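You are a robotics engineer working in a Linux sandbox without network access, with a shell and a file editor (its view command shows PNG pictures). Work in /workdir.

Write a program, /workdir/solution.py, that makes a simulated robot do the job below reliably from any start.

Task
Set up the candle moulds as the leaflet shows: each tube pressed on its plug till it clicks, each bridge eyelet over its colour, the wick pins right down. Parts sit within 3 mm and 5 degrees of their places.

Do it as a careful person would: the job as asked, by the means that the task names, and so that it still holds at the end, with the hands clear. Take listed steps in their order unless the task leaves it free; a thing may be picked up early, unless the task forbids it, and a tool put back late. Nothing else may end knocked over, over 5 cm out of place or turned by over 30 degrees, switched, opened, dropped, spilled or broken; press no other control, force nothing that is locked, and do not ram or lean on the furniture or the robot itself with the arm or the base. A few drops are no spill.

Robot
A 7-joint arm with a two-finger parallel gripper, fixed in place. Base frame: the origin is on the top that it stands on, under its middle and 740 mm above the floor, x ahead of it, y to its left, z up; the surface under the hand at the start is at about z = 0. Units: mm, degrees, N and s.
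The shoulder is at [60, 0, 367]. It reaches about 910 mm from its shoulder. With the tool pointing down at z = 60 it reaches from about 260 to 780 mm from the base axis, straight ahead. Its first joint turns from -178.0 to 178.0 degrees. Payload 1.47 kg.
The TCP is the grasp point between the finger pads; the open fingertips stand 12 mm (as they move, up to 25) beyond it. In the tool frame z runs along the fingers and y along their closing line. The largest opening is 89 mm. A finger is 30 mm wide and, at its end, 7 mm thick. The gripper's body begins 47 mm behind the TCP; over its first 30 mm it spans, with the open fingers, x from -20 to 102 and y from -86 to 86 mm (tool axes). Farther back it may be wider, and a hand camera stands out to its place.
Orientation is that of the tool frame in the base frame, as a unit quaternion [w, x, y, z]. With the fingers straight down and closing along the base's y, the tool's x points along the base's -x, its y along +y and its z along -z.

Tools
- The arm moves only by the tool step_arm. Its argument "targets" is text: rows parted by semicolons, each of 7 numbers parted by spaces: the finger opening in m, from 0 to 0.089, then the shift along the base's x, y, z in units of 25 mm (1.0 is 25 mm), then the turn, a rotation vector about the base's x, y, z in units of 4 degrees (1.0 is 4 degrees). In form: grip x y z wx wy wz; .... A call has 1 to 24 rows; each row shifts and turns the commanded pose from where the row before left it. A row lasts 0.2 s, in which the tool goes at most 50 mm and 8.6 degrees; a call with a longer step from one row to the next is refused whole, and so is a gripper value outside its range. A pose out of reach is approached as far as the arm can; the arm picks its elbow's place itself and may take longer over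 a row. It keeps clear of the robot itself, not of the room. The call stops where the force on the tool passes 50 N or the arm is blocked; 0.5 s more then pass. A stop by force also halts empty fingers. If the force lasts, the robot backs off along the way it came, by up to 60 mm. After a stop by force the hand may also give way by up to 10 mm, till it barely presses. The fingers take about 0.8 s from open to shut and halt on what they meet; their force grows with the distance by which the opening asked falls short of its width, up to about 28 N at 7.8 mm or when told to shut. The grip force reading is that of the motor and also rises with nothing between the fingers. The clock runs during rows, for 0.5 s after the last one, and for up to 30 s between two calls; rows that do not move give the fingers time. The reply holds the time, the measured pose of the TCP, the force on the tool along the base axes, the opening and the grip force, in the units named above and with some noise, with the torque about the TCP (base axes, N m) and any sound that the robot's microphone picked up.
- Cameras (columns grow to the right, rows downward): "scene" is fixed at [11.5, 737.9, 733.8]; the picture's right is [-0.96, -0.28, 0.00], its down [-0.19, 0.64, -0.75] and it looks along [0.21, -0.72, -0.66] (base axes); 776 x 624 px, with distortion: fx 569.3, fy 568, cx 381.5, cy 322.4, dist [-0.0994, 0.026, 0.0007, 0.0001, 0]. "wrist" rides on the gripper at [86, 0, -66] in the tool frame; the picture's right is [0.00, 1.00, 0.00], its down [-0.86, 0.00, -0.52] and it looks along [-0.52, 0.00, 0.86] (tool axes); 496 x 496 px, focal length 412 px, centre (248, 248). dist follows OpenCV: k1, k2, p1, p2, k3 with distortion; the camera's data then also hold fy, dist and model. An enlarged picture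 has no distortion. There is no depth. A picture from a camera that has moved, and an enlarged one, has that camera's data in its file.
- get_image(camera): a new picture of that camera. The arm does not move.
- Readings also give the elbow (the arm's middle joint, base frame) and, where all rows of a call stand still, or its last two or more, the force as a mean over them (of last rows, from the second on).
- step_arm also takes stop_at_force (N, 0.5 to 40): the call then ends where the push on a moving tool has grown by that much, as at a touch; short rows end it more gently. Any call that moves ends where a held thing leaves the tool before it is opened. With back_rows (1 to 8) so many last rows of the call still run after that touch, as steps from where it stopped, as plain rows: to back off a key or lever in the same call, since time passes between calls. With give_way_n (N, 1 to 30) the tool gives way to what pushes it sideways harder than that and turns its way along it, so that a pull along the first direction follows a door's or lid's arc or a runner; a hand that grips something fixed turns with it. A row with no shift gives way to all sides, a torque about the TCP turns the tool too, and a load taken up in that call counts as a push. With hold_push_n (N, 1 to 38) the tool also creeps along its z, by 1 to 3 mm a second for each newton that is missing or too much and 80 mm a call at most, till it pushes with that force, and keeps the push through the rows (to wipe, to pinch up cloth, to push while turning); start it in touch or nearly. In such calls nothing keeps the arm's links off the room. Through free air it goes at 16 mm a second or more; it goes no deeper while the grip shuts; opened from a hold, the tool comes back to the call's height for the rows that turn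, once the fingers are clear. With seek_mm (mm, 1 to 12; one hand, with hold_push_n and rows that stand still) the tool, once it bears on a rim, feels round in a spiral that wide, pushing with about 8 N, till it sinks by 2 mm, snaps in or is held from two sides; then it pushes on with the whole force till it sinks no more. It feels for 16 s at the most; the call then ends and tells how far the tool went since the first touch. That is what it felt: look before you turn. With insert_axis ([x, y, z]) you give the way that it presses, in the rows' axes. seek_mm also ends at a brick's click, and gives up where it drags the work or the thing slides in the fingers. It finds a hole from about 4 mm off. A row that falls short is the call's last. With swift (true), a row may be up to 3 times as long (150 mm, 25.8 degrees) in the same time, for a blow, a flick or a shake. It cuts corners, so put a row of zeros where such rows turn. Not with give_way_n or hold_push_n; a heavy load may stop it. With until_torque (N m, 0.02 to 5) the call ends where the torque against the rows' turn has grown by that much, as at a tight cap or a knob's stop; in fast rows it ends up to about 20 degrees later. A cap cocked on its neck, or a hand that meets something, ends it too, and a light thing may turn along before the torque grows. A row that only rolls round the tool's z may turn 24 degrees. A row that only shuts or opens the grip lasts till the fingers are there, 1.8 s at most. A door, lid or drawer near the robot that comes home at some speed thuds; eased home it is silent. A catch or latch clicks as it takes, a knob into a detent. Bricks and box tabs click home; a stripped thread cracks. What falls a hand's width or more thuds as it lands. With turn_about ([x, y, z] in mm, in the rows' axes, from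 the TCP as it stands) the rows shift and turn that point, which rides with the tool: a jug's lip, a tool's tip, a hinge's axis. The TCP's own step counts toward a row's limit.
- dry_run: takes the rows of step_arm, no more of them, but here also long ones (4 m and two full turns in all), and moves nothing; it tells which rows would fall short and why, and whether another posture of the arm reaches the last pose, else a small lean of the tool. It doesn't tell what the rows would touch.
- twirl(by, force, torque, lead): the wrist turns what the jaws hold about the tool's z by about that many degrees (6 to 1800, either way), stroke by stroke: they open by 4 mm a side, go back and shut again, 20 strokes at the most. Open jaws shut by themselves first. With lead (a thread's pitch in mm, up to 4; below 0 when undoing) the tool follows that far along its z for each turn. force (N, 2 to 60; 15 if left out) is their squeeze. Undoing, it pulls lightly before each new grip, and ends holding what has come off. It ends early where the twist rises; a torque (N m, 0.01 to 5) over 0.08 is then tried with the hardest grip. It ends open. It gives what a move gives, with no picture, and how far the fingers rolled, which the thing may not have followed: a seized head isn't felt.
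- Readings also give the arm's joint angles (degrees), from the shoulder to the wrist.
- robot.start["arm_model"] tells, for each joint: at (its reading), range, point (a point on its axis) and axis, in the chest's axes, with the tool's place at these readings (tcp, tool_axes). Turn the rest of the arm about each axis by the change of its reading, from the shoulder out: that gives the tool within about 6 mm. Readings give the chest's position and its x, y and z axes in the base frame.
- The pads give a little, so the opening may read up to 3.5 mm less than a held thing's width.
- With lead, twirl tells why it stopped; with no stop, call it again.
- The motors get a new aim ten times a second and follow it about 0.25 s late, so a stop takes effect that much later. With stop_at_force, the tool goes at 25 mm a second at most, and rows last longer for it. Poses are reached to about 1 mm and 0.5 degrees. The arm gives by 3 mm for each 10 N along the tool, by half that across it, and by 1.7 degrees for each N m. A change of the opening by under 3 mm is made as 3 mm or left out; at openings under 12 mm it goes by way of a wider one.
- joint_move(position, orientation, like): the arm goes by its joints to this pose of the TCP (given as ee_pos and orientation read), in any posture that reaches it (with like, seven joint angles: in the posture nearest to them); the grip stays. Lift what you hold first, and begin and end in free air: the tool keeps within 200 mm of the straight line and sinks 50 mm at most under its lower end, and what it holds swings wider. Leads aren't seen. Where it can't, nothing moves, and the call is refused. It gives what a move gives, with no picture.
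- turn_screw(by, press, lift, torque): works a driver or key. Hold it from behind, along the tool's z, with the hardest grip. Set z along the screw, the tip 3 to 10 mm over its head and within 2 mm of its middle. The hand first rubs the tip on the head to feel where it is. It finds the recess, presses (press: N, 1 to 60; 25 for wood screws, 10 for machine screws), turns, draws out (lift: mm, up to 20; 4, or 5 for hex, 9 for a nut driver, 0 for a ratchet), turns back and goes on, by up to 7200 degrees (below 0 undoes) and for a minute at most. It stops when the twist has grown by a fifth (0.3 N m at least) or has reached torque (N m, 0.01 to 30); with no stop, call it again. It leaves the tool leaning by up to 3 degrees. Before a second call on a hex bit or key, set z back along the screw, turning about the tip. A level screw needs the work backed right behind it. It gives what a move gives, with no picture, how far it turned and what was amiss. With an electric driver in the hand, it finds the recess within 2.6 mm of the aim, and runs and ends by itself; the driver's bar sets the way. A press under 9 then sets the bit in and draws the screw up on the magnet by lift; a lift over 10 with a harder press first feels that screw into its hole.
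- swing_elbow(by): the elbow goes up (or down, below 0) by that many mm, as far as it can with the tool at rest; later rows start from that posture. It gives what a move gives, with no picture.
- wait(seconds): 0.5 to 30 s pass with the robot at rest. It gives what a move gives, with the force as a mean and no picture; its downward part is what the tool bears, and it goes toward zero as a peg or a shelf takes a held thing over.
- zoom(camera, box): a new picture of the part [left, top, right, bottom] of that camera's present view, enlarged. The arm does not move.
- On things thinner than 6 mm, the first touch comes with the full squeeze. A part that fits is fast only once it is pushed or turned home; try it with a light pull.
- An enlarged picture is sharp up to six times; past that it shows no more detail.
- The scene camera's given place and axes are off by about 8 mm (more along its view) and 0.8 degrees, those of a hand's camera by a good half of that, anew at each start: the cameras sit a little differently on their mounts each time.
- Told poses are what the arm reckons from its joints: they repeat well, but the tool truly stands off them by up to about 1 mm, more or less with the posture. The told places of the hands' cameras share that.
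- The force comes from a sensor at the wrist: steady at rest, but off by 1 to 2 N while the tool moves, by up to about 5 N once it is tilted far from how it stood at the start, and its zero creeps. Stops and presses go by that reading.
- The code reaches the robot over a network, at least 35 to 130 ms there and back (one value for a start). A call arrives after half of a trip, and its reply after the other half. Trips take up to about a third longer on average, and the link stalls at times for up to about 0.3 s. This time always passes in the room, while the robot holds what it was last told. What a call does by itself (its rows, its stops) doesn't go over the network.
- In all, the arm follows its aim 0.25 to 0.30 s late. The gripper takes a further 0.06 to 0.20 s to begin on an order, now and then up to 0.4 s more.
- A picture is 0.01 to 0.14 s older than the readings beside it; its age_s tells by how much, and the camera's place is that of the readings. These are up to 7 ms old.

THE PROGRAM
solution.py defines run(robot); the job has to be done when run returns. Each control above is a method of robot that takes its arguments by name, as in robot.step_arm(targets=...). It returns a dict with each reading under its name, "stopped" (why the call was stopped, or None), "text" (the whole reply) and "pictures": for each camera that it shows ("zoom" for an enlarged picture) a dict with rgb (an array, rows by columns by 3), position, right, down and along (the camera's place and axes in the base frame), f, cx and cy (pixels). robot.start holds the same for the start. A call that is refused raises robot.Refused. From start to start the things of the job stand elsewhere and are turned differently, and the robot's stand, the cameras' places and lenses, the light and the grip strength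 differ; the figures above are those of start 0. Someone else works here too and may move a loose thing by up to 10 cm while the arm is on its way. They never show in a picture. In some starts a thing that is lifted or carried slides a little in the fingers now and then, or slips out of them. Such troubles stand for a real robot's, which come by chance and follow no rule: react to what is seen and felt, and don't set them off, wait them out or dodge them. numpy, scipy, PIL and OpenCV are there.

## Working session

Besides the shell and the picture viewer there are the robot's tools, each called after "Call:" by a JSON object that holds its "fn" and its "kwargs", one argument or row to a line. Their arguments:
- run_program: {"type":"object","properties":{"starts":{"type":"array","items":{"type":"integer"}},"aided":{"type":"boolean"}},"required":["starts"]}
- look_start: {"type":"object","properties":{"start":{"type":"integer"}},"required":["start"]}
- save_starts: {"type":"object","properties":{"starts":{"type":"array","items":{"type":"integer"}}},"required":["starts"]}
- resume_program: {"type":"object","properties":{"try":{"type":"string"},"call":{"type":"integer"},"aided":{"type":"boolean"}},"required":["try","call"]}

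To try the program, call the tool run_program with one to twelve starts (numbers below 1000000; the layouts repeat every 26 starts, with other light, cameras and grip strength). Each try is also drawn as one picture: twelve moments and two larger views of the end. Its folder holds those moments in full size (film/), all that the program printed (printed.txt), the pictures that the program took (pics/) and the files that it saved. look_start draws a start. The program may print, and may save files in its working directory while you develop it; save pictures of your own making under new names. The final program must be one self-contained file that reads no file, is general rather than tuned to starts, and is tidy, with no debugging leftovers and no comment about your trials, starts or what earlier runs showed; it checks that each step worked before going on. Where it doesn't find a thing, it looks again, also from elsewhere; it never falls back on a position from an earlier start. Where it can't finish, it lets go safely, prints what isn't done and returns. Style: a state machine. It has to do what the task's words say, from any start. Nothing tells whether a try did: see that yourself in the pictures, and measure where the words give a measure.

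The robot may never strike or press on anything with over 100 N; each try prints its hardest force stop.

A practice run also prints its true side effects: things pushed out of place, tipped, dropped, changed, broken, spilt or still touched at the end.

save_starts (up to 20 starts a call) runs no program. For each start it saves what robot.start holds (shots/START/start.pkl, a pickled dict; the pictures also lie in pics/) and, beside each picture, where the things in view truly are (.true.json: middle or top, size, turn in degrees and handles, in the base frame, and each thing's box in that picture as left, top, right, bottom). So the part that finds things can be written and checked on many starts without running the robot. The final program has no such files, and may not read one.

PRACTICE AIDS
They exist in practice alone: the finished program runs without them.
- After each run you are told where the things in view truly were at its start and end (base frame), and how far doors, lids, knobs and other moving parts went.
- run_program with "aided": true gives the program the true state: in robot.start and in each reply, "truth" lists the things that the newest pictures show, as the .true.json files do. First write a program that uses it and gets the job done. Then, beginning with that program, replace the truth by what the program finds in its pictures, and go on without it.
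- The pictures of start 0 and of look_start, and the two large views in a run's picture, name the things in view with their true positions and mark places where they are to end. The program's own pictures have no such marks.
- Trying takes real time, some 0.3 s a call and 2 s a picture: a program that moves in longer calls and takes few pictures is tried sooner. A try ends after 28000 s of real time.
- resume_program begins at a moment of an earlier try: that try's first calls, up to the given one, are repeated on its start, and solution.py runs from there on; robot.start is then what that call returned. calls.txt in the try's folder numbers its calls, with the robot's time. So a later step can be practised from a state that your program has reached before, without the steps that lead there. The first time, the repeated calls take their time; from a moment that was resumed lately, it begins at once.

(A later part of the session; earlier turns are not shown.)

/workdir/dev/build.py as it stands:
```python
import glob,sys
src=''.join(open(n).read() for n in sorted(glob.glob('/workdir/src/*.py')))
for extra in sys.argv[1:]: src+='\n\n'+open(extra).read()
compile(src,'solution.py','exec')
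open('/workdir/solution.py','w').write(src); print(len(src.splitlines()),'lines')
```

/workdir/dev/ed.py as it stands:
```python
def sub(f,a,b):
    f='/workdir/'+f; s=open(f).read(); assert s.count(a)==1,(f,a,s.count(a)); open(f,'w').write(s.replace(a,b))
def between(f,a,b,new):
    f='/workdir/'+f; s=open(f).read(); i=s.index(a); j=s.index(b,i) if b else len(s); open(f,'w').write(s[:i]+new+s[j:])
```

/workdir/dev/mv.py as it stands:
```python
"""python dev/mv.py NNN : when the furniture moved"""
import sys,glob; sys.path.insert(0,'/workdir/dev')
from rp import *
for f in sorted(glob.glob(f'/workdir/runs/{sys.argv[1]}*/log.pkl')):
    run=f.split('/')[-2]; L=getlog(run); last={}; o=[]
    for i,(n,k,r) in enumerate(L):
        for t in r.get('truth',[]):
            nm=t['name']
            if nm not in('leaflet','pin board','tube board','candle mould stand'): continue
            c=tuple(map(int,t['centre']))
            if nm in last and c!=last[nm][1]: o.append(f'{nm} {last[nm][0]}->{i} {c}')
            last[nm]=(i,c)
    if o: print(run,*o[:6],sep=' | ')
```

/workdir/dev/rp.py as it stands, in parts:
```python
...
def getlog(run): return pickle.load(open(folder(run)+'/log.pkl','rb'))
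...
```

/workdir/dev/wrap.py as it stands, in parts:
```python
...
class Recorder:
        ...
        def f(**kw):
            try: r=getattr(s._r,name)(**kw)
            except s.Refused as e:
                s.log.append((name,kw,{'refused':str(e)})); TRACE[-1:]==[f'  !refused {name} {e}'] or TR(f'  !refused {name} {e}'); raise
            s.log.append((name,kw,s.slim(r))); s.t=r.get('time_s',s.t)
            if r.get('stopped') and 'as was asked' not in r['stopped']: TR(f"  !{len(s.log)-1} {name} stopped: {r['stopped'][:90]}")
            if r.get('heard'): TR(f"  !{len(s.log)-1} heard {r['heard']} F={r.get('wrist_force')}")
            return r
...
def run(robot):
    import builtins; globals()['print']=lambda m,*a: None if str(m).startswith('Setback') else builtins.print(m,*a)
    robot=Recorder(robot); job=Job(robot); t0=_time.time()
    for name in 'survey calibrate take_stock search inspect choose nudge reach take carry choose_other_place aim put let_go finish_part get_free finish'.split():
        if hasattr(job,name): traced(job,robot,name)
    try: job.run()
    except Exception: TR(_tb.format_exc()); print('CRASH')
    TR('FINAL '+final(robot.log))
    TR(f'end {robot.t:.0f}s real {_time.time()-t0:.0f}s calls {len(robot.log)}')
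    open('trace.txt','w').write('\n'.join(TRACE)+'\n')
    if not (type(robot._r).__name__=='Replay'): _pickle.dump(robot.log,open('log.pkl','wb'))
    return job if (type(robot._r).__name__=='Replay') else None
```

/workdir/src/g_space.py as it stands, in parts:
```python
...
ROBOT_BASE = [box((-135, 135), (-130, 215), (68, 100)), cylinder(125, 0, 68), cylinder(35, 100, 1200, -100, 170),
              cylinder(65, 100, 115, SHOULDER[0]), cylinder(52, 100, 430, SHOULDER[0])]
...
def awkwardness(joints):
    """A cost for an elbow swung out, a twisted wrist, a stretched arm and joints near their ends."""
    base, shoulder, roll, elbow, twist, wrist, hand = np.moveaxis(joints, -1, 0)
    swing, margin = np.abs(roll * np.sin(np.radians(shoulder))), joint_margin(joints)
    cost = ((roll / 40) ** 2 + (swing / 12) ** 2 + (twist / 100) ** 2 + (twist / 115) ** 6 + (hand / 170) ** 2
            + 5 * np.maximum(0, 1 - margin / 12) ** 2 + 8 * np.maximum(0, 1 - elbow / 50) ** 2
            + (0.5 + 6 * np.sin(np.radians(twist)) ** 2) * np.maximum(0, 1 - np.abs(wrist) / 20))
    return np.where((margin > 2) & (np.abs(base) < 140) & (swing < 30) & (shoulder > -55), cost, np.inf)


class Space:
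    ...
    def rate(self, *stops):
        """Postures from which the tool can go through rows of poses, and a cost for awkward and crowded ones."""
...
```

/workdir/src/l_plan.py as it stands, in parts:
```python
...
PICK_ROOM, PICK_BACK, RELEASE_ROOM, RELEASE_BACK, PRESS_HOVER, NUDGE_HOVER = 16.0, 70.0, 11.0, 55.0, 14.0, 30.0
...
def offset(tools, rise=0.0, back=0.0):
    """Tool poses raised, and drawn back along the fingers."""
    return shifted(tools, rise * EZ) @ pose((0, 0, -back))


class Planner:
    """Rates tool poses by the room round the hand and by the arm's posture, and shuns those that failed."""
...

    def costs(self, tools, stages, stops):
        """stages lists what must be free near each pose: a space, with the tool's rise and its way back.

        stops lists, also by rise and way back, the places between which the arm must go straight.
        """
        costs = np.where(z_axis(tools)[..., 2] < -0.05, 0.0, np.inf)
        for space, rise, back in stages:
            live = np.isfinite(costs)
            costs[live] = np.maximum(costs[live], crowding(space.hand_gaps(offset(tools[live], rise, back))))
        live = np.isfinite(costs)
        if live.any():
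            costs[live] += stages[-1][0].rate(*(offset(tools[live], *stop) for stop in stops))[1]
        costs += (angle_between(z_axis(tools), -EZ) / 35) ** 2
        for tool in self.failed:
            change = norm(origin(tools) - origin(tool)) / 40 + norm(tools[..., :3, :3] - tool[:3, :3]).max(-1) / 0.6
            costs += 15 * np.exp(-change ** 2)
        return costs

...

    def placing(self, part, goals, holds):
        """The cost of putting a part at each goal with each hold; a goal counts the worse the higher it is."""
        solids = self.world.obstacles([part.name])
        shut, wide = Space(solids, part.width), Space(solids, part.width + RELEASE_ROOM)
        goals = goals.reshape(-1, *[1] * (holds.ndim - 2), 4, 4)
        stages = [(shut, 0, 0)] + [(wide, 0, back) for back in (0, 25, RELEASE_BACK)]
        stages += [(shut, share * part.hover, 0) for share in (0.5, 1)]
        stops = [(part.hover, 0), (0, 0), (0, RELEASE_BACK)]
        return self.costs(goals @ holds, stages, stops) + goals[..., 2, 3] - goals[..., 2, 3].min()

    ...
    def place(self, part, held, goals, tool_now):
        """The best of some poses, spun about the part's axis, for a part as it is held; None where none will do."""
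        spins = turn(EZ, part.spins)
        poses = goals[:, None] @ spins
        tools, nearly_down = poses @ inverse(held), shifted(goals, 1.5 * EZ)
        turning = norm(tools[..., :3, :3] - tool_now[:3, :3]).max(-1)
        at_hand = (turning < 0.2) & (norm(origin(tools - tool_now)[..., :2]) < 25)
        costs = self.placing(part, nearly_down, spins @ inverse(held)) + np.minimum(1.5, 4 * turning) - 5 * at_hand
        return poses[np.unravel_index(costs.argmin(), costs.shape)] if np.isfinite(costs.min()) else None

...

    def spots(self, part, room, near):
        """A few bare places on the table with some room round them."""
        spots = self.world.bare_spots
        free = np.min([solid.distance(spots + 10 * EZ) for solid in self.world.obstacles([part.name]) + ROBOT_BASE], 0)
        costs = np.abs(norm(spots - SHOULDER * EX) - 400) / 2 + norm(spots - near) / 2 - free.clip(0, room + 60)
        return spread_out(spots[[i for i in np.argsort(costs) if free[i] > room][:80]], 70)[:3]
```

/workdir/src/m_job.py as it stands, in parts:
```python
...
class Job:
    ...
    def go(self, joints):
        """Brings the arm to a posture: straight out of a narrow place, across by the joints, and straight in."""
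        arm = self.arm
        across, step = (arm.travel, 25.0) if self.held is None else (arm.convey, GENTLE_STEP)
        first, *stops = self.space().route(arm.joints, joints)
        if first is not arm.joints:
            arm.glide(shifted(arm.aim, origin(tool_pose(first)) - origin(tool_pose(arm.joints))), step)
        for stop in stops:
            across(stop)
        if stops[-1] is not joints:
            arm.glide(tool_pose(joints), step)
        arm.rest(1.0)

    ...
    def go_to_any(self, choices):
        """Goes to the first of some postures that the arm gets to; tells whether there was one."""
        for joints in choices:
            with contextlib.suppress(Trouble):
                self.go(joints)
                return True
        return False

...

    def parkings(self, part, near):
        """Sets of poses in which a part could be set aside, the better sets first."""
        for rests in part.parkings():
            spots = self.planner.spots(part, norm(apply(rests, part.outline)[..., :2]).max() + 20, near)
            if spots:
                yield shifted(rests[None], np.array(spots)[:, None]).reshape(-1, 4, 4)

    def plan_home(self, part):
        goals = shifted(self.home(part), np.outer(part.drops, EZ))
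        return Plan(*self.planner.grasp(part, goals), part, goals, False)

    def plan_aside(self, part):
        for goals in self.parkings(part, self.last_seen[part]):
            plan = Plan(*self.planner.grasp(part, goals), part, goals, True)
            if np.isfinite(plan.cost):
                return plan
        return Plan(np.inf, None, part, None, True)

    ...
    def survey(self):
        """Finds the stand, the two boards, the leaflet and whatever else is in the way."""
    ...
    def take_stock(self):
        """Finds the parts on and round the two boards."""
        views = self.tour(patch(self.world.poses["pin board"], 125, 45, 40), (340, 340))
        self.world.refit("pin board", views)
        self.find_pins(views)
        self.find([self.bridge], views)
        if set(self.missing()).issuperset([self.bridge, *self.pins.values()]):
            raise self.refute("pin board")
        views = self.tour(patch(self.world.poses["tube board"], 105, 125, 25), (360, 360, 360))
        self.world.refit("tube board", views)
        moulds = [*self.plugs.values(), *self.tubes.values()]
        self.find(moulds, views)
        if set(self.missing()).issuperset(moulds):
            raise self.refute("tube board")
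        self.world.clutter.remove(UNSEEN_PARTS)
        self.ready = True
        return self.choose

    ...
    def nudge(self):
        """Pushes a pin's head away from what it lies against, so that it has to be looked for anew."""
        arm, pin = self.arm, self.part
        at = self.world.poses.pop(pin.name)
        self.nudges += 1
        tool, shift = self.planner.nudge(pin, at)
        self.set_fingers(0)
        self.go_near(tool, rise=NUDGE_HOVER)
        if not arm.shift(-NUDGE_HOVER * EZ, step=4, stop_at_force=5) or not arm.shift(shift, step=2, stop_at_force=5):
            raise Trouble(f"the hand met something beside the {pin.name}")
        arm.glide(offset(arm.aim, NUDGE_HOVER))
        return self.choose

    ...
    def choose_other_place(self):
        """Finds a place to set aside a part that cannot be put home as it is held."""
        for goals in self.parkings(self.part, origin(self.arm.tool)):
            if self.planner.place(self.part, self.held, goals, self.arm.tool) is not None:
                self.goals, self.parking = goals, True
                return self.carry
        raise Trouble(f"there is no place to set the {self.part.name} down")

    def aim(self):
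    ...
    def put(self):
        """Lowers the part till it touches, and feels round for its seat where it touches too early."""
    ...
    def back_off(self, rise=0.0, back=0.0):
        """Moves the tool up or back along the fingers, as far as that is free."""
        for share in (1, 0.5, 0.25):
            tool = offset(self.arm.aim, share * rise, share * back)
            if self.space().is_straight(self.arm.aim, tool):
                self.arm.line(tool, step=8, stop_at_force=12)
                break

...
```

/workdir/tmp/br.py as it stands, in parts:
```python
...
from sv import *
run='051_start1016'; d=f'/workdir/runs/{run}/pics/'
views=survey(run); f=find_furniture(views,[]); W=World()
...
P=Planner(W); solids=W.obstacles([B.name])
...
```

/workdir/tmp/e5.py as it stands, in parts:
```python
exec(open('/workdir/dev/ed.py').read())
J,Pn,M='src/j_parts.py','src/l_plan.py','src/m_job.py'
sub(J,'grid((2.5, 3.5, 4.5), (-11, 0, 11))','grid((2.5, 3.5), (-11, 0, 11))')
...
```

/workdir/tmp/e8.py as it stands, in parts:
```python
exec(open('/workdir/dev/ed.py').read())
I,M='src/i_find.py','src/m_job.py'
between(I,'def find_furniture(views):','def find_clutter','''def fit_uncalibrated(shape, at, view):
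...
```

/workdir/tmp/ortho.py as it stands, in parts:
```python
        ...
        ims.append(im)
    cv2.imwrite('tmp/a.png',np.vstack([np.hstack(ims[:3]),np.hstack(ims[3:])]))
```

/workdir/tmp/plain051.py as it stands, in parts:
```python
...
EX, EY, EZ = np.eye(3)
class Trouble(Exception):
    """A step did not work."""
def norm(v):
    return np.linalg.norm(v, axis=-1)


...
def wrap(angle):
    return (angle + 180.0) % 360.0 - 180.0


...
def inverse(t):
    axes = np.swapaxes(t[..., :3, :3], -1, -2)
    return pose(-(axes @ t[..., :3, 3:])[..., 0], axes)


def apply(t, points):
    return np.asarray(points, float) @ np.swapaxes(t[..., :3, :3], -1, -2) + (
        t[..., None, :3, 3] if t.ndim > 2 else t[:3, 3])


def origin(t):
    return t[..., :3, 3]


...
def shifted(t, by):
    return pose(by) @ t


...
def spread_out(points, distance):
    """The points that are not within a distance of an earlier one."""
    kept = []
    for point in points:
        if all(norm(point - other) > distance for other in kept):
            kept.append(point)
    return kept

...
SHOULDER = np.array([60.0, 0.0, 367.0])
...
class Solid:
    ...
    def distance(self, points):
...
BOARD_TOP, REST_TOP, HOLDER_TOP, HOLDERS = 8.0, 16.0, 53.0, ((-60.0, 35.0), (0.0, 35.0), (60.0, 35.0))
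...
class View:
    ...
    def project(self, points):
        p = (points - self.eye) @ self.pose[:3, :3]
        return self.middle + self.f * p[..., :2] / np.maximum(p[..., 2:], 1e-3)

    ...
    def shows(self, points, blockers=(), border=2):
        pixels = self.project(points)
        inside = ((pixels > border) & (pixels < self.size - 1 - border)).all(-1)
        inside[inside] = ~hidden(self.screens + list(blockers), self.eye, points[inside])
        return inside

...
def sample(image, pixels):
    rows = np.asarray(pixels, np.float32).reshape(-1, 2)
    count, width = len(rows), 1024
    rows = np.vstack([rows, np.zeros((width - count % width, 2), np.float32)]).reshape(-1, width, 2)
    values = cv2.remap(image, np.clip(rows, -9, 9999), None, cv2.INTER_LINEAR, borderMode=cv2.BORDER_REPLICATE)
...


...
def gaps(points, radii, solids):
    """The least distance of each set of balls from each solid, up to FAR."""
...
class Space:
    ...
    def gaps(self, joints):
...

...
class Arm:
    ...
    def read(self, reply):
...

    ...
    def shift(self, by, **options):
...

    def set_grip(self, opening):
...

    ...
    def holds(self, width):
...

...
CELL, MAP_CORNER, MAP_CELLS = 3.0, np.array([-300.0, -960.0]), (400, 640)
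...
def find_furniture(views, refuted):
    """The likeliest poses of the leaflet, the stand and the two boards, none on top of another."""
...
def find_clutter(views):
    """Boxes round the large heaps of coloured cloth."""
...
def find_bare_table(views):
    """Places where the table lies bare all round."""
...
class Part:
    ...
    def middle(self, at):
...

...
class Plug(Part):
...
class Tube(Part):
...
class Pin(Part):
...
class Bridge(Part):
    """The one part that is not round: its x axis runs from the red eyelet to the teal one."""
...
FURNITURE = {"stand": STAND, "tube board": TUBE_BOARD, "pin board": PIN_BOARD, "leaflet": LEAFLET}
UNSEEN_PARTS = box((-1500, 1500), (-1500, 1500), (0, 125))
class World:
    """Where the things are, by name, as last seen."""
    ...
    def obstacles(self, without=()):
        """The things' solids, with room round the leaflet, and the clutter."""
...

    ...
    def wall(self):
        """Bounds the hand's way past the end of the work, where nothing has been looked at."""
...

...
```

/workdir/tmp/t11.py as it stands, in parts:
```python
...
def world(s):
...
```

```bash
cd /workdir && python - <<'E' || exit 1
exec(open('dev/ed.py').read())
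sub('src/g_space.py','''    """A cost for an elbow swung out, a twisted wrist, a stretched arm and joints near their ends."""''',
'''    """A cost for an elbow swung out, a twisted wrist, a stretched or tightly folded arm and joints near their ends."""''')
sub('src/g_space.py','''            + (0.5 + 6 * np.sin''','''            + (np.maximum(0, elbow - 160) * roll / 200) ** 2
            + (0.5 + 6 * np.sin''')
sub('src/l_plan.py','''    def costs(self, tools, stages, stops):''','''    def costs(self, tools, stages, stops, reached=False):''')
sub('src/l_plan.py','''        stops lists, also by rise and way back, the places between which the arm must go straight.
''','''        stops lists, also by rise and way back, the places between which the arm must go straight.
        reached marks the poses that the arm has all but reached, and so is known to have a posture for.
''')
sub('src/l_plan.py','''            costs[live] += stages[-1][0].rate(*(offset(tools[live], *stop) for stop in stops))[1]
''','''            posture = stages[-1][0].rate(*(offset(tools[live], *stop) for stop in stops))[1]
            costs[live] += np.where((live & reached)[live], posture.clip(0, 40), posture)
''')
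sub('src/l_plan.py','def placing(self, part, goals, holds):','def placing(self, part, goals, holds, reached=False):')
sub('src/l_plan.py','self.costs(goals @ holds, stages, stops) +','self.costs(goals @ holds, stages, stops, reached) +')
sub('src/l_plan.py','''        costs = self.placing(part, nearly_down, spins @ inverse(held)) + np.minimum(1.5, 4 * turning) - 5 * at_hand
''','''        costs = self.placing(part, nearly_down, spins @ inverse(held), at_hand)
        costs += np.minimum(1.5, 4 * turning) - 5 * at_hand
''')
between('src/l_plan.py','    def spots(',None,'''    def spots(self, part, room, near):
        """A few places with some room round them, on the bare table near the work or on the emptied tube board."""
        def room_round(places, *without):
            solids = self.world.obstacles([part.name, *without]) + ROBOT_BASE
            return np.min([solid.distance(places + 10 * EZ) for solid in solids], 0)

        work = np.array([origin(self.world.poses[name]) for name in ("tube board", "stand", "pin board")])
        spots, board = self.world.bare_spots, work[:1] + BOARD_TOP * EZ
        spots = spots[norm(spots[:, None] - work).min(1) < 300]
        free = room_round(spots)
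        if room_round(board, "tube board")[0] > 110:
            spots, free = np.vstack([spots, board]), np.append(free, room_round(board, "tube board") + 40)
        costs = np.abs(norm(spots - SHOULDER * EX) - 400) / 2 + norm(spots - near) / 2 - free.clip(0, room + 60)
        return spread_out(spots[[i for i in np.argsort(costs) if free[i] > room][:80]], 70)[:3]
''')
sub('src/m_job.py','''        raise Trouble(f"there is no place to set the {self.part.name} down")
''','''        return self.set_down

    def set_down(self):
        """Lowers the part where it is till it touches and lets it go, so that it has to be looked for anew."""
        arm, part = self.arm, self.part
        if arm.holds(part.width):
            arm.shift(-arm.tool[2, 3] * EZ, step=4, stop_at_force=4)
        self.last_seen[part], self.held = part.middle(arm.tool @ self.held), None
        arm.set_grip(part.width + RELEASE_ROOM)
        self.back_off(back=RELEASE_BACK)
        return self.choose
''')
sub('src/m_job.py','''        arm = self.arm
        with contextlib.suppress(Trouble):
            if self.held is not None:
                if arm.holds(self.part.width):
                    arm.shift(-arm.tool[2, 3] * EZ, step=4, stop_at_force=4)
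                self.held = None
                arm.set_grip(self.part.width + RELEASE_ROOM)
                self.back_off(back=RELEASE_BACK)
''','''        with contextlib.suppress(Trouble):
            if self.held is not None:
                self.set_down()
''')
sub('dev/wrap.py','choose_other_place aim','choose_other_place set_down aim')
E
python dev/lint.py | head; python tmp/br.py 2>&1 | sed -n '17,18p' | cut -c1-300
cat > tmp/sp.py <<'E'
import sys; sys.path.insert(0,'dev')
from sv import *
ims=[]
for run in ['051_start1016','051_start1018','049_start1007','051_start1015']:
    views=survey(run); f=find_furniture(views,[]); W=World()
    for n,s in FURNITURE.items(): W.put(n,s,f[s])
    W.clutter=find_clutter(views)+[W.wall()]; S=W.bare_spots=find_bare_table(views)
    x,y=np.indices(MAP_CELLS)*CELL+MAP_CORNER[:,None,None]; P=np.dstack([x,y,0*x]); im=np.zeros(MAP_CELLS+(3,))
    for v in views:
        s=v.shows(P); im[s]=sample(v.rgb,v.project(P))[s]
    im=np.ascontiguousarray(im[...,::-1].astype(np.uint8))
    work=np.array([origin(W.poses[n]) for n in ("tube board","stand","pin board")])
    for s in S:
        c=((s[:2]-MAP_CORNER)/CELL).astype(int); cv2.circle(im,(int(c[1]),int(c[0])),2,(255,0,0) if norm(s-work).min()<300 else (0,0,255),-1)
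    B=Bridge(); print(run,Planner(W).spots(B,150,work[1]), np.min([so.distance(work[:1]+18*EZ) for so in W.obstacles(['tube board'])+ROBOT_BASE]))
    ims.append(im)
cv2.imwrite('tmp/a.png',np.vstack([np.hstack(ims[:2]),np.hstack(ims[2:])]))
E
python tmp/sp.py 2>&1 | head
```

```text
True
spots [array([237., 351.,   8.]), array([ -60., -330.,    0.]), array([-60., 390.,   0.])]
051_start1016 [array([237., 351.,   8.]), array([-60., 390.,   0.]), array([ -60., -330.,    0.])] 130.56538030455891
051_start1018 [array([300., 330.,   0.]), array([633., 222.,   8.]), array([390., 390.,   0.])] 145.66223617476481
049_start1007 [array([489., 141.,   8.]), array([270., 330.,   0.]), array([330., 390.,   0.])] 132.26138482361011
051_start1015 [array([ 120., -270.,    0.]), array([  30., -300.,    0.]), array([ -30., -390.,    0.])] 126.0
```

View /workdir/tmp/a.png

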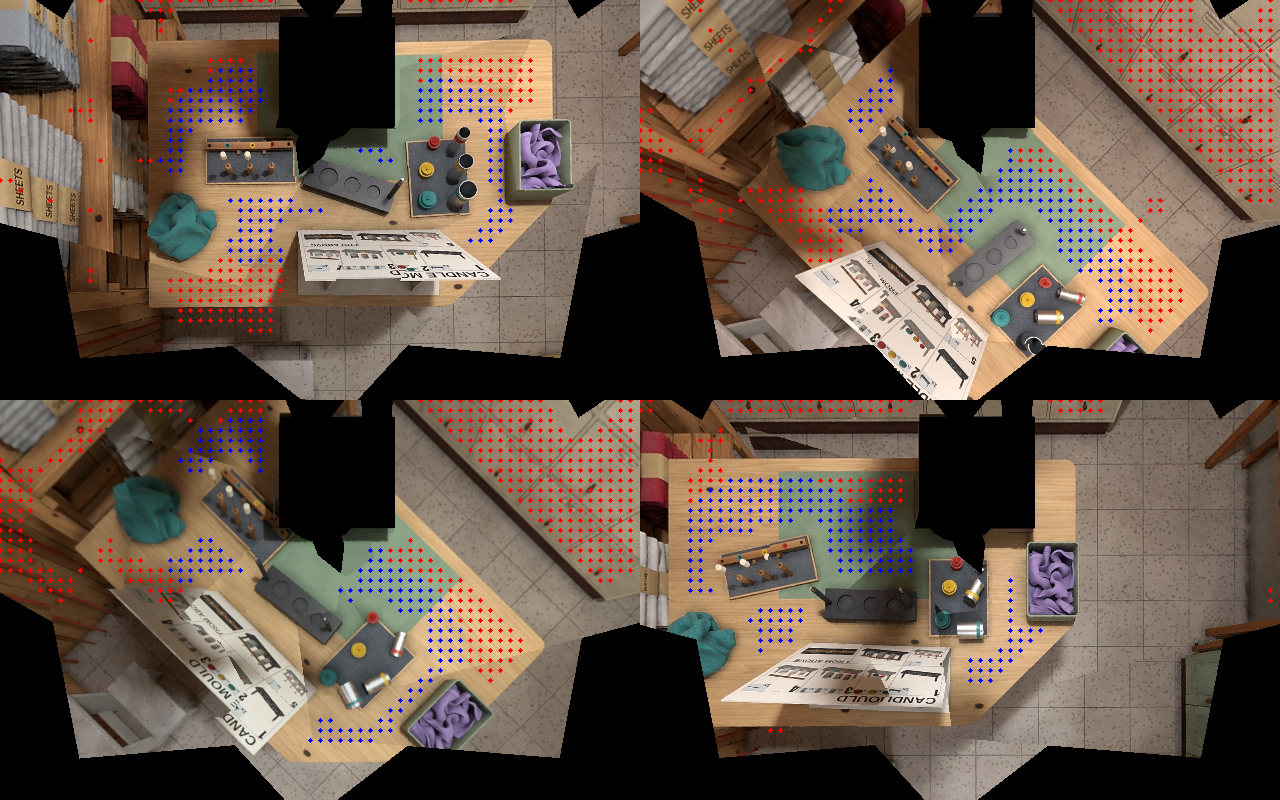

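```bash
cd /workdir && python - <<'E' || exit 1
exec(open('dev/ed.py').read())
between('src/l_plan.py','    def spots(',None,'''    def spots(self, part, room, near):
        """A few places with some room round them, on the bare table near the work or on the emptied tube board."""
        def room_round(places, *without):
            solids = self.world.obstacles([part.name, *without]) + ROBOT_BASE
            return np.min([solid.distance(places + 10 * EZ) for solid in solids], 0)

        work = np.array([origin(self.world.poses[name]) for name in ("tube board", "stand", "pin board")])
        spots, board = self.world.bare_spots, work[:1] + BOARD_TOP * EZ
        spots = spots[norm(spots[:, None] - work).min(1) < 300]
        free, on_board = room_round(spots), room_round(board, "tube board")
        spots, free = np.vstack([spots, board]), np.append(free, on_board * (on_board > 110))
        costs = np.abs(norm(spots - SHOULDER * EX) - 400) / 2 + norm(spots - near) / 2 - free.clip(0, room + 60)
        return spread_out(spots[[i for i in np.argsort(costs) if free[i] > room][:80]], 70)[:3]

    def parkings(self, part, near):
        """Sets of poses in which a part could be set aside, the better sets first."""
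        solids = self.world.obstacles([part.name, "tube board"]) + ROBOT_BASE
        for rests in part.parkings():
            room = min(norm(apply(rests, part.outline)[..., :2]).max() + 20, 110)
            poses = shifted(rests[None], np.reshape(self.spots(part, room, near), (-1, 1, 3))).reshape(-1, 4, 4)
            outlines = apply(np.stack([offset(poses, rise) for rise in (0, 30, 60)]), part.outline)
            poses = poses[gaps(outlines, np.zeros(len(part.outline)), solids).min((0, -1)) > 12]
            if len(poses):
                yield poses
''')
between('src/m_job.py','    def parkings(','    def plan_home(','')
sub('src/m_job.py','self.parkings(part, self.last_seen[part])','self.planner.parkings(part, self.last_seen[part])')
sub('src/m_job.py','self.parkings(self.part, origin(self.arm.tool))','self.planner.parkings(self.part, origin(self.arm.tool))')
E
python dev/lint.py | head; cat >> tmp/br.py <<'E'
print('--')
import time
for part in (B,Tube('red'),Plug('teal'),Pin('red')):
    for g in P.parkings(part,origin(T)):
        t=time.time(); print(part.name,len(g),np.unique(np.round(origin(g)[:,:2]/100)*100,axis=0).tolist()[:4], np.round(origin(P.place(B,held,g,T))) if part is B else '',round(time.time()-t,1))
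W.bare_spots=np.zeros((0,3)); W.clutter.append(UNSEEN_PARTS); print(list(P.parkings(B,origin(T))))
E
python tmp/br.py 2>&1 | sed -n '/^--/,$p' | cut -c1-200 | head -20
```

```text
--
bridge 36 [[-100.0, -300.0], [-100.0, 400.0], [200.0, 400.0]] [237. 351.   8.] 0.0
red tube 3 [[200.0, 400.0], [300.0, -200.0], [400.0, -200.0]]  0.0
red tube 24 [[200.0, 300.0], [200.0, 400.0], [300.0, -200.0], [300.0, -100.0]]  0.0
teal plug 3 [[200.0, 400.0], [300.0, -200.0], [400.0, -200.0]]  0.0
teal plug 24 [[200.0, 300.0], [200.0, 400.0], [300.0, -200.0], [300.0, -100.0]]  0.0
wick pin (red) 24 [[-100.0, -400.0], [-100.0, -300.0], [0.0, -400.0], [0.0, -300.0]]  0.0
[]
```

```bash
cd /workdir; python dev/build.py dev/wrap.py | head -3
```

```text
2448 lines
```

Call:
{"fn": "run_program", "kwargs": {
  "starts": [1019,1020,1021,1022,1041],
  "aided": true
}}

```text
start 1019: the program ran to its end; ended at 1121 s after 769 calls; force stops 0; side effects: none; picture: runs/053_start1019/film.png
truly, at the start (base frame, mm): candle mould stand middle [281.0, 0.0, 62.0], turned -74.0 degrees; red mould plug middle [181.0, 174.0, 19.0], turned -95.0 degrees; wick pin middle [183.0, -246.0, 63.0], turned -83.0 degrees; yellow mould plug middle [240.0, 205.0, 19.0], turned -90.0 degrees; wick pin middle [190.0, -306.0, 63.0], turned -83.0 degrees; teal mould plug middle [315.0, 205.0, 19.0], turned -90.0 degrees; wick pin middle [198.0, -366.0, 63.0], turned -83.0 degrees; pin bridge middle [121.0, -314.0, 21.0], turned -83.0 degrees; slim mould tube middle [148.0, 317.0, 24.0], turned -74.0 degrees; middle mould tube middle [224.0, 289.0, 28.0], turned -172.0 degrees; stout mould tube middle [355.0, 289.0, 32.0], turned 43.0 degrees; pin board middle [156.0, -309.0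, 27.0], turned -83.0 degrees; teal t-shirt middle [390.0, -513.0, 30.0], its own corners (two of the hem, then the upper outer ends) [[336.0, -529.0, 1.0], [349.0, -467.0, 1.0], [372.0, -417.0, 1.0], [435.0, -531.0, 1.0]], the middle of its top edge [378.0, -462.0, 33.0], 21% lying open; leaflet middle [490.0, -1.0, 133.0], turned -92.0 degrees
truly, at the end (base frame, mm): candle mould stand middle [281.0, 0.0, 62.0], turned -74.0 degrees; red mould plug middle [262.0, 67.0, 31.0], turned -139.0 degrees; wick pin middle [261.0, 67.0, 80.0], turned -4.0 degrees; yellow mould plug middle [279.0, 5.0, 31.0], turned 150.0 degrees; wick pin middle [279.0, 5.0, 80.0], turned -74.0 degrees; teal mould plug middle [298.0, -64.0, 31.0], turned 166.0 degrees; wick pin middle [298.0, -64.0, 80.0], turned -91.0 degrees; pin bridge middle [280.0, 0.0, 113.0], turned -74.0 degrees; slim mould tube middle [262.0, 67.0, 69.0], turned 116.0 degrees; middle mould tube middle [279.0, 5.0, 69.0], turned 34.0 degrees; stout mould tube middle [298.0, -64.0, 69.0], turned 16.0 degrees; tube board middle [245.0, 250.0, 4.0], turned -90.0 degrees; leaflet middle [490.0, -1.0, 133.0], turned -92.0 degrees
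The candle moulds are set up.

start 1020: the program ran to its end; ended at 1070 s after 708 calls; force stops 0; side effects: none; picture: runs/053_start1020/film.png
truly, at the start (base frame, mm): candle mould stand middle [272.0, 93.0, 62.0], turned -81.0 degrees; red mould plug middle [136.0, 312.0, 19.0], turned -11.0 degrees; wick pin middle [207.0, -148.0, 63.0], turned -86.0 degrees; yellow mould plug middle [228.0, 284.0, 19.0], turned 79.0 degrees; wick pin middle [211.0, -208.0, 63.0], turned -86.0 degrees; teal mould plug middle [315.0, 305.0, 19.0], turned -90.0 degrees; wick pin middle [215.0, -268.0, 63.0], turned -86.0 degrees; pin bridge middle [142.0, -211.0, 21.0], turned -86.0 degrees; slim mould tube middle [165.0, 395.0, 43.0], turned -90.0 degrees; middle mould tube middle [221.0, 372.0, 28.0], turned -86.0 degrees; stout mould tube middle [315.0, 395.0, 43.0], turned -90.0 degrees; tube board middle [245.0, 350.0, 4.0], turned -90.0 degrees; purple towel middle [211.0, 621.0, 28.0], its own corners [[150.0, 677.0, 55.0], [118.0, 568.0, 33.0], [268.0, 558.0, 38.0], [302.0, 674.0, 8.0]], 18% lying open; green linen box middle [210.0, 620.0, 35.0], turned -90.0 degrees; leaflet middle [491.0, 70.0, 133.0], turned -91.0 degrees
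truly, at the end (base frame, mm): candle mould stand middle [272.0, 93.0, 62.0], turned -81.0 degrees; wick pin middle [259.0, 163.0, 80.0], turned -81.0 degrees; yellow mould plug middle [271.0, 99.0, 31.0], turned 72.0 degrees; wick pin middle [270.0, 99.0, 80.0], turned -80.0 degrees; teal mould plug middle [283.0, 27.0, 31.0], turned -170.0 degrees; wick pin middle [282.0, 28.0, 80.0], turned -91.0 degrees; pin bridge middle [271.0, 93.0, 113.0], turned -81.0 degrees; slim mould tube middle [260.0, 163.0, 69.0], turned -103.0 degrees; middle mould tube middle [271.0, 99.0, 69.0], turned 84.0 degrees; stout mould tube middle [283.0, 27.0, 69.0], turned -50.0 degrees; leaflet middle [491.0, 70.0, 133.0], turned -91.0 degrees; pin board middle [177.0, -209.0, 27.0], turned -86.0 degrees; teal t-shirt middle [390.0, -413.0, 30.0], its own corners (two of the hem, then the upper outer ends) [[336.0, -429.0, 1.0], [349.0, -367.0, 1.0], [372.0, -317.0, 1.0], [435.0, -431.0, 1.0]], the middle of its top edge [378.0, -362.0, 33.0], 21% lying open
The candle moulds are set up.

start 1021: the program ran to its end; ended at 1292 s after 900 calls; force stops 0; side effects: none; picture: runs/053_start1021/film.png
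truly, at the start (base frame, mm): candle mould stand middle [306.0, 162.0, 62.0], turned -180.0 degrees; red mould plug middle [223.0, 336.0, 19.0], turned -87.0 degrees; wick pin middle [275.0, -96.0, 63.0], turned -94.0 degrees; yellow mould plug middle [298.0, 341.0, 19.0], turned -87.0 degrees; wick pin middle [271.0, -156.0, 63.0], turned -94.0 degrees; teal mould plug middle [406.0, 350.0, 19.0], turned 170.0 degrees; wick pin middle [267.0, -216.0, 63.0], turned -94.0 degrees; pin bridge middle [202.0, -151.0, 21.0], turned -94.0 degrees; slim mould tube middle [194.0, 440.0, 24.0], turned -58.0 degrees; middle mould tube middle [289.0, 401.0, 28.0], turned -67.0 degrees; stout mould tube middle [368.0, 435.0, 43.0], turned -87.0 degrees; leaflet middle [553.0, 160.0, 133.0], turned -89.0 degrees; pin board middle [237.0, -153.0, 27.0], turned -94.0 degrees
truly, at the end (base frame, mm): candle mould stand middle [306.0, 162.0, 62.0], turned -180.0 degrees; red mould plug middle [376.0, 162.0, 31.0], turned -116.0 degrees; wick pin middle [376.0, 162.0, 80.0], turned 15.0 degrees; yellow mould plug middle [312.0, 162.0, 31.0], turned -29.0 degrees; wick pin middle [312.0, 161.0, 80.0], turned 106.0 degrees; teal mould plug middle [240.0, 161.0, 31.0], turned -115.0 degrees; wick pin middle [240.0, 160.0, 80.0], turned -90.0 degrees; pin bridge middle [306.0, 161.0, 113.0], turned -180.0 degrees; slim mould tube middle [376.0, 162.0, 69.0], turned 79.0 degrees; middle mould tube middle [312.0, 162.0, 69.0], turned 49.0 degrees; stout mould tube middle [240.0, 161.0, 69.0], turned -89.0 degrees; leaflet middle [553.0, 160.0, 133.0], turned -89.0 degrees; tube board middle [301.0, 386.0, 4.0], turned -87.0 degrees; pin board middle [237.0, -153.0, 27.0], turned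 -94.0 degrees
The candle moulds are set up.

start 1022: the program ran to its end; ended at 1105 s after 726 calls; force stops 0; side effects: none; picture: runs/053_start1022/film.png
truly, at the start (base frame, mm): candle mould stand middle [296.0, 86.0, 62.0], turned 15.0 degrees; red mould plug middle [221.0, 292.0, 19.0], turned 83.0 degrees; wick pin middle [246.0, -201.0, 63.0], turned -87.0 degrees; yellow mould plug middle [290.0, 255.0, 19.0], turned -90.0 degrees; wick pin middle [249.0, -261.0, 63.0], turned -87.0 degrees; teal mould plug middle [365.0, 255.0, 19.0], turned -90.0 degrees; wick pin middle [253.0, -321.0, 63.0], turned -87.0 degrees; pin bridge middle [180.0, -264.0, 21.0], turned -87.0 degrees; slim mould tube middle [183.0, 347.0, 24.0], turned -79.0 degrees; middle mould tube middle [290.0, 345.0, 43.0], turned -90.0 degrees; stout mould tube middle [365.0, 345.0, 43.0], turned -90.0 degrees; tube board middle [295.0, 300.0, 4.0], turned -90.0 degrees; purple towel middle [261.0, 571.0, 28.0], its own corners [[200.0, 627.0, 55.0], [168.0, 518.0, 33.0], [318.0, 508.0, 38.0], [352.0, 624.0, 8.0]], 18% lying open; green linen box middle [260.0, 570.0, 35.0], turned -90.0 degrees; leaflet middle [555.0, 40.0, 133.0], turned -90.0 degrees
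truly, at the end (base frame, mm): candle mould stand middle [296.0, 86.0, 62.0], turned 15.0 degrees; red mould plug middle [229.0, 67.0, 31.0], turned -126.0 degrees; wick pin middle [229.0, 67.0, 80.0], turned -94.0 degrees; yellow mould plug middle [291.0, 84.0, 31.0], turned -89.0 degrees; wick pin middle [291.0, 84.0, 80.0], turned -88.0 degrees; teal mould plug middle [361.0, 103.0, 31.0], turned 174.0 degrees; wick pin middle [361.0, 102.0, 80.0], turned -90.0 degrees; pin bridge middle [297.0, 86.0, 113.0], turned 15.0 degrees; slim mould tube middle [229.0, 67.0, 69.0], turned -64.0 degrees; middle mould tube middle [291.0, 84.0, 69.0], turned -86.0 degrees; stout mould tube middle [361.0, 103.0, 69.0], turned -60.0 degrees; pin board middle [215.0, -262.0, 27.0], turned -87.0 degrees; leaflet middle [555.0, 40.0, 133.0], turned -90.0 degrees; tube board middle [295.0, 300.0, 4.0], turned -90.0 degrees
The candle moulds are set up.

start 1041: the program ran to its end; ended at 1386 s after 893 calls; force stops 0; side effects: none; picture: runs/053_start1041/film.png
truly, at the start (base frame, mm): candle mould stand middle [321.0, -258.0, 62.0], turned -91.0 degrees; wick pin middle [225.0, -500.0, 63.0], turned -78.0 degrees; yellow mould plug middle [271.0, -29.0, 19.0], turned 2.0 degrees; wick pin middle [238.0, -558.0, 63.0], turned -78.0 degrees; teal mould plug middle [365.0, -45.0, 19.0], turned -90.0 degrees; wick pin middle [250.0, -617.0, 63.0], turned -78.0 degrees; pin bridge middle [170.0, -572.0, 21.0], turned -78.0 degrees; middle mould tube middle [282.0, 46.0, 28.0], turned -121.0 degrees; stout mould tube middle [397.0, 40.0, 32.0], turned 179.0 degrees; pin board middle [204.0, -565.0, 27.0], turned -78.0 degrees; leaflet middle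 [531.0, -236.0, 133.0], turned -92.0 degrees
truly, at the end (base frame, mm): candle mould stand middle [321.0, -258.0, 62.0], turned -91.0 degrees; red mould plug middle [323.0, -188.0, 31.0], turned 166.0 degrees; wick pin middle [323.0, -189.0, 80.0], turned -76.0 degrees; yellow mould plug middle [321.0, -253.0, 31.0], turned 0.0 degrees; wick pin middle [321.0, -254.0, 80.0], turned -106.0 degrees; teal mould plug middle [320.0, -324.0, 31.0], turned -166.0 degrees; wick pin middle [319.0, -325.0, 80.0], turned -121.0 degrees; pin bridge middle [321.0, -259.0, 113.0], turned -91.0 degrees; slim mould tube middle [323.0, -188.0, 69.0], turned 57.0 degrees; middle mould tube middle [321.0, -253.0, 69.0], turned 175.0 degrees; stout mould tube middle [320.0, -324.0, 69.0], turned 89.0 degrees; leaflet middle [531.0, -236.0, 133.0], turned -92.0 degrees; tube board middle [295.0, 0.0, 4.0], turned -90.0 degrees
The candle moulds are set up.
```

```bash
cd /workdir; for s in 1019 1020 1021 1022 1041; do echo == $s; grep "TROUBLE\|FINAL\|park\|set_down\|refused" runs/053_start$s/trace.txt | cut -c1-160 | head -12; done; python dev/mv.py 053 | cut -c1-200 | head
```

```text
== 1019
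93 162s take teal tube park open=48.1 lean=45
FINAL  red:0,0 yel:1,0 tea:1,0 sli:0,0 mid:1,0 sto:1,0 pin:1,0 pin:1,-1 pin:1,-1 pin:1,-1
== 1020
300 463s reach teal tube TROUBLE the teal tube is not where it should be [0.16 d[0.3,0.9,-0.2] r1.4] [0.27 d[10.2,0.7,-3.9] r3.4]
510 764s aim bridge TROUBLE the bridge has slid in the fingers [0.91 d[0.2,-0.5,-7.5] r3.8] [0.91 d[0.2,-0.5,-7.5] r3.8]
FINAL  red:1,0 yel:0,0 tea:1,0 sli:1,0 mid:0,0 sto:1,0 pin:1,0 pin:2,-1 pin:1,-1 pin:0,-1
== 1021
238 372s take teal tube open=43.2 lean=0 TROUBLE the fingers did not get the teal tube
588 868s carry pin (yello TROUBLE the arm stopped on its way: stopped in row 5: the held thing left the tool; the commanded pose is now the measured one
FINAL  red:0,0 yel:0,0 tea:1,0 sli:0,0 mid:0,0 sto:1,0 pin:1,0 pin:0,-1 pin:1,-1 pin:2,-1
== 1022
189 304s take red plug park open=34.8 lean=0
FINAL  red:1,0 yel:1,0 tea:1,0 sli:1,0 mid:1,0 sto:1,0 pin:1,0 pin:1,-1 pin:1,-1 pin:2,-1
== 1041
98 173s take teal tube park open=47.7 lean=47
243 380s take red plug open=51.2 lean=1 TROUBLE the hand met something on its way to the red plug
290 456s take red plug park open=34.9 lean=45
567 897s take red tube park open=31.5 lean=15
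FINAL  red:1,0 yel:1,0 tea:0,0 sli:1,0 mid:1,0 sto:0,0 pin:1,0 pin:1,-1 pin:2,-1 pin:1,-1/1
```

```bash
cd /workdir && python - <<'E' | cut -c1-240 | head -50
import sys; sys.path.insert(0,'dev')
from rp import *
L=getlog('053_start1041')
for i in range(243,250):
    n,k,r=L[i]
    print(i,n,r.get('ee_pos'),r.get('wrist_force'),[round(x) for x in r.get('joint angles',[])],(r.get('stopped') or '')[:110],[a for a in r if a.startswith('out of')])
L=getlog('053_start1021'); last=None
for i in range(200,300):
    n,k,r=L[i]
    for t in r.get('truth',[]):
        if t['name']=='stout mould tube' and t['centre']!=last: last=t['centre']; print(i,n,last,t['tilt'],r.get('ee_pos'),r.get('wrist_force'))
E
```

```text
243 step_arm [200.5, -8.6, 109.6] [-0.2, 0.6, 0.3] [80, -13, -67, 169, 143, -20, -102]  []
244 step_arm [200.1, -7.6, 109.5] [-0.1, 0.5, 0.4] [83, -13, -71, 168, 144, -20, -102]  []
245 step_arm [200.6, -8.6, 109.6] [-0.2, 0.6, 0.2] [83, -13, -71, 168, 143, -20, -102]  []
246 step_arm [200.7, -7.7, 109.5] [-0.2, 0.5, 0.3] [80, -13, -67, 169, 143, -20, -102]  []
247 step_arm [201.3, -7.4, 64.3] [-0.4, 1.0, 0.2] [174, -10, -162, 167, 147, -5, -105]  ['out of reach, approached as far as the arm can']
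248 wait [201.0, -7.4, 64.2] [-0.4, 0.5, 0.4] [174, -10, -162, 167, 147, -5, -104]  []
249 step_arm [200.1, -8.3, 100.6] [-0.2, 0.8, 0.2] [124, -1, -126, 165, 177, -15, -149]  ['out of reach, approached as far as the arm can']
200 step_arm [368.0, 435.0, 43.0] 0 [400.4, 342.3, 37.6] [0.1, 0.4, 0.2]
242 step_arm [354.0, 349.0, 43.0] 0 [367.2, 434.6, 72.1] [0.2, 0.2, 0.1]
293 step_arm [353.0, 349.0, 43.0] 0 [353.3, 348.8, 72.0] [0.0, 0.3, 0.0]
294 step_arm [353.0, 349.0, 89.0] 0 [353.3, 348.9, 117.2] [0.1, 0.3, -0.7]
295 step_arm [328.0, 303.0, 107.0] 0 [328.5, 303.0, 135.1] [0.0, 0.6, -0.6]
296 step_arm [301.0, 256.0, 117.0] 0 [300.9, 255.8, 145.1] [0.1, 0.4, -0.7]
297 step_arm [271.0, 208.0, 117.0] 0 [271.2, 208.3, 145.2] [0.1, 0.5, -0.6]
298 step_arm [240.0, 161.0, 109.0] 0 [240.3, 161.2, 137.6] [0.0, 0.2, -0.6]
```

```bash
cd /workdir && sed -i 's/the hand met something on its way to the/the hand was stopped on its way to the/; s/the hand met something beside the/the hand was stopped beside the/' src/m_job.py && python dev/lint.py | head && python dev/build.py | head -3 && cp solution.py tmp/plain054.py
```

```text
2373 lines
```

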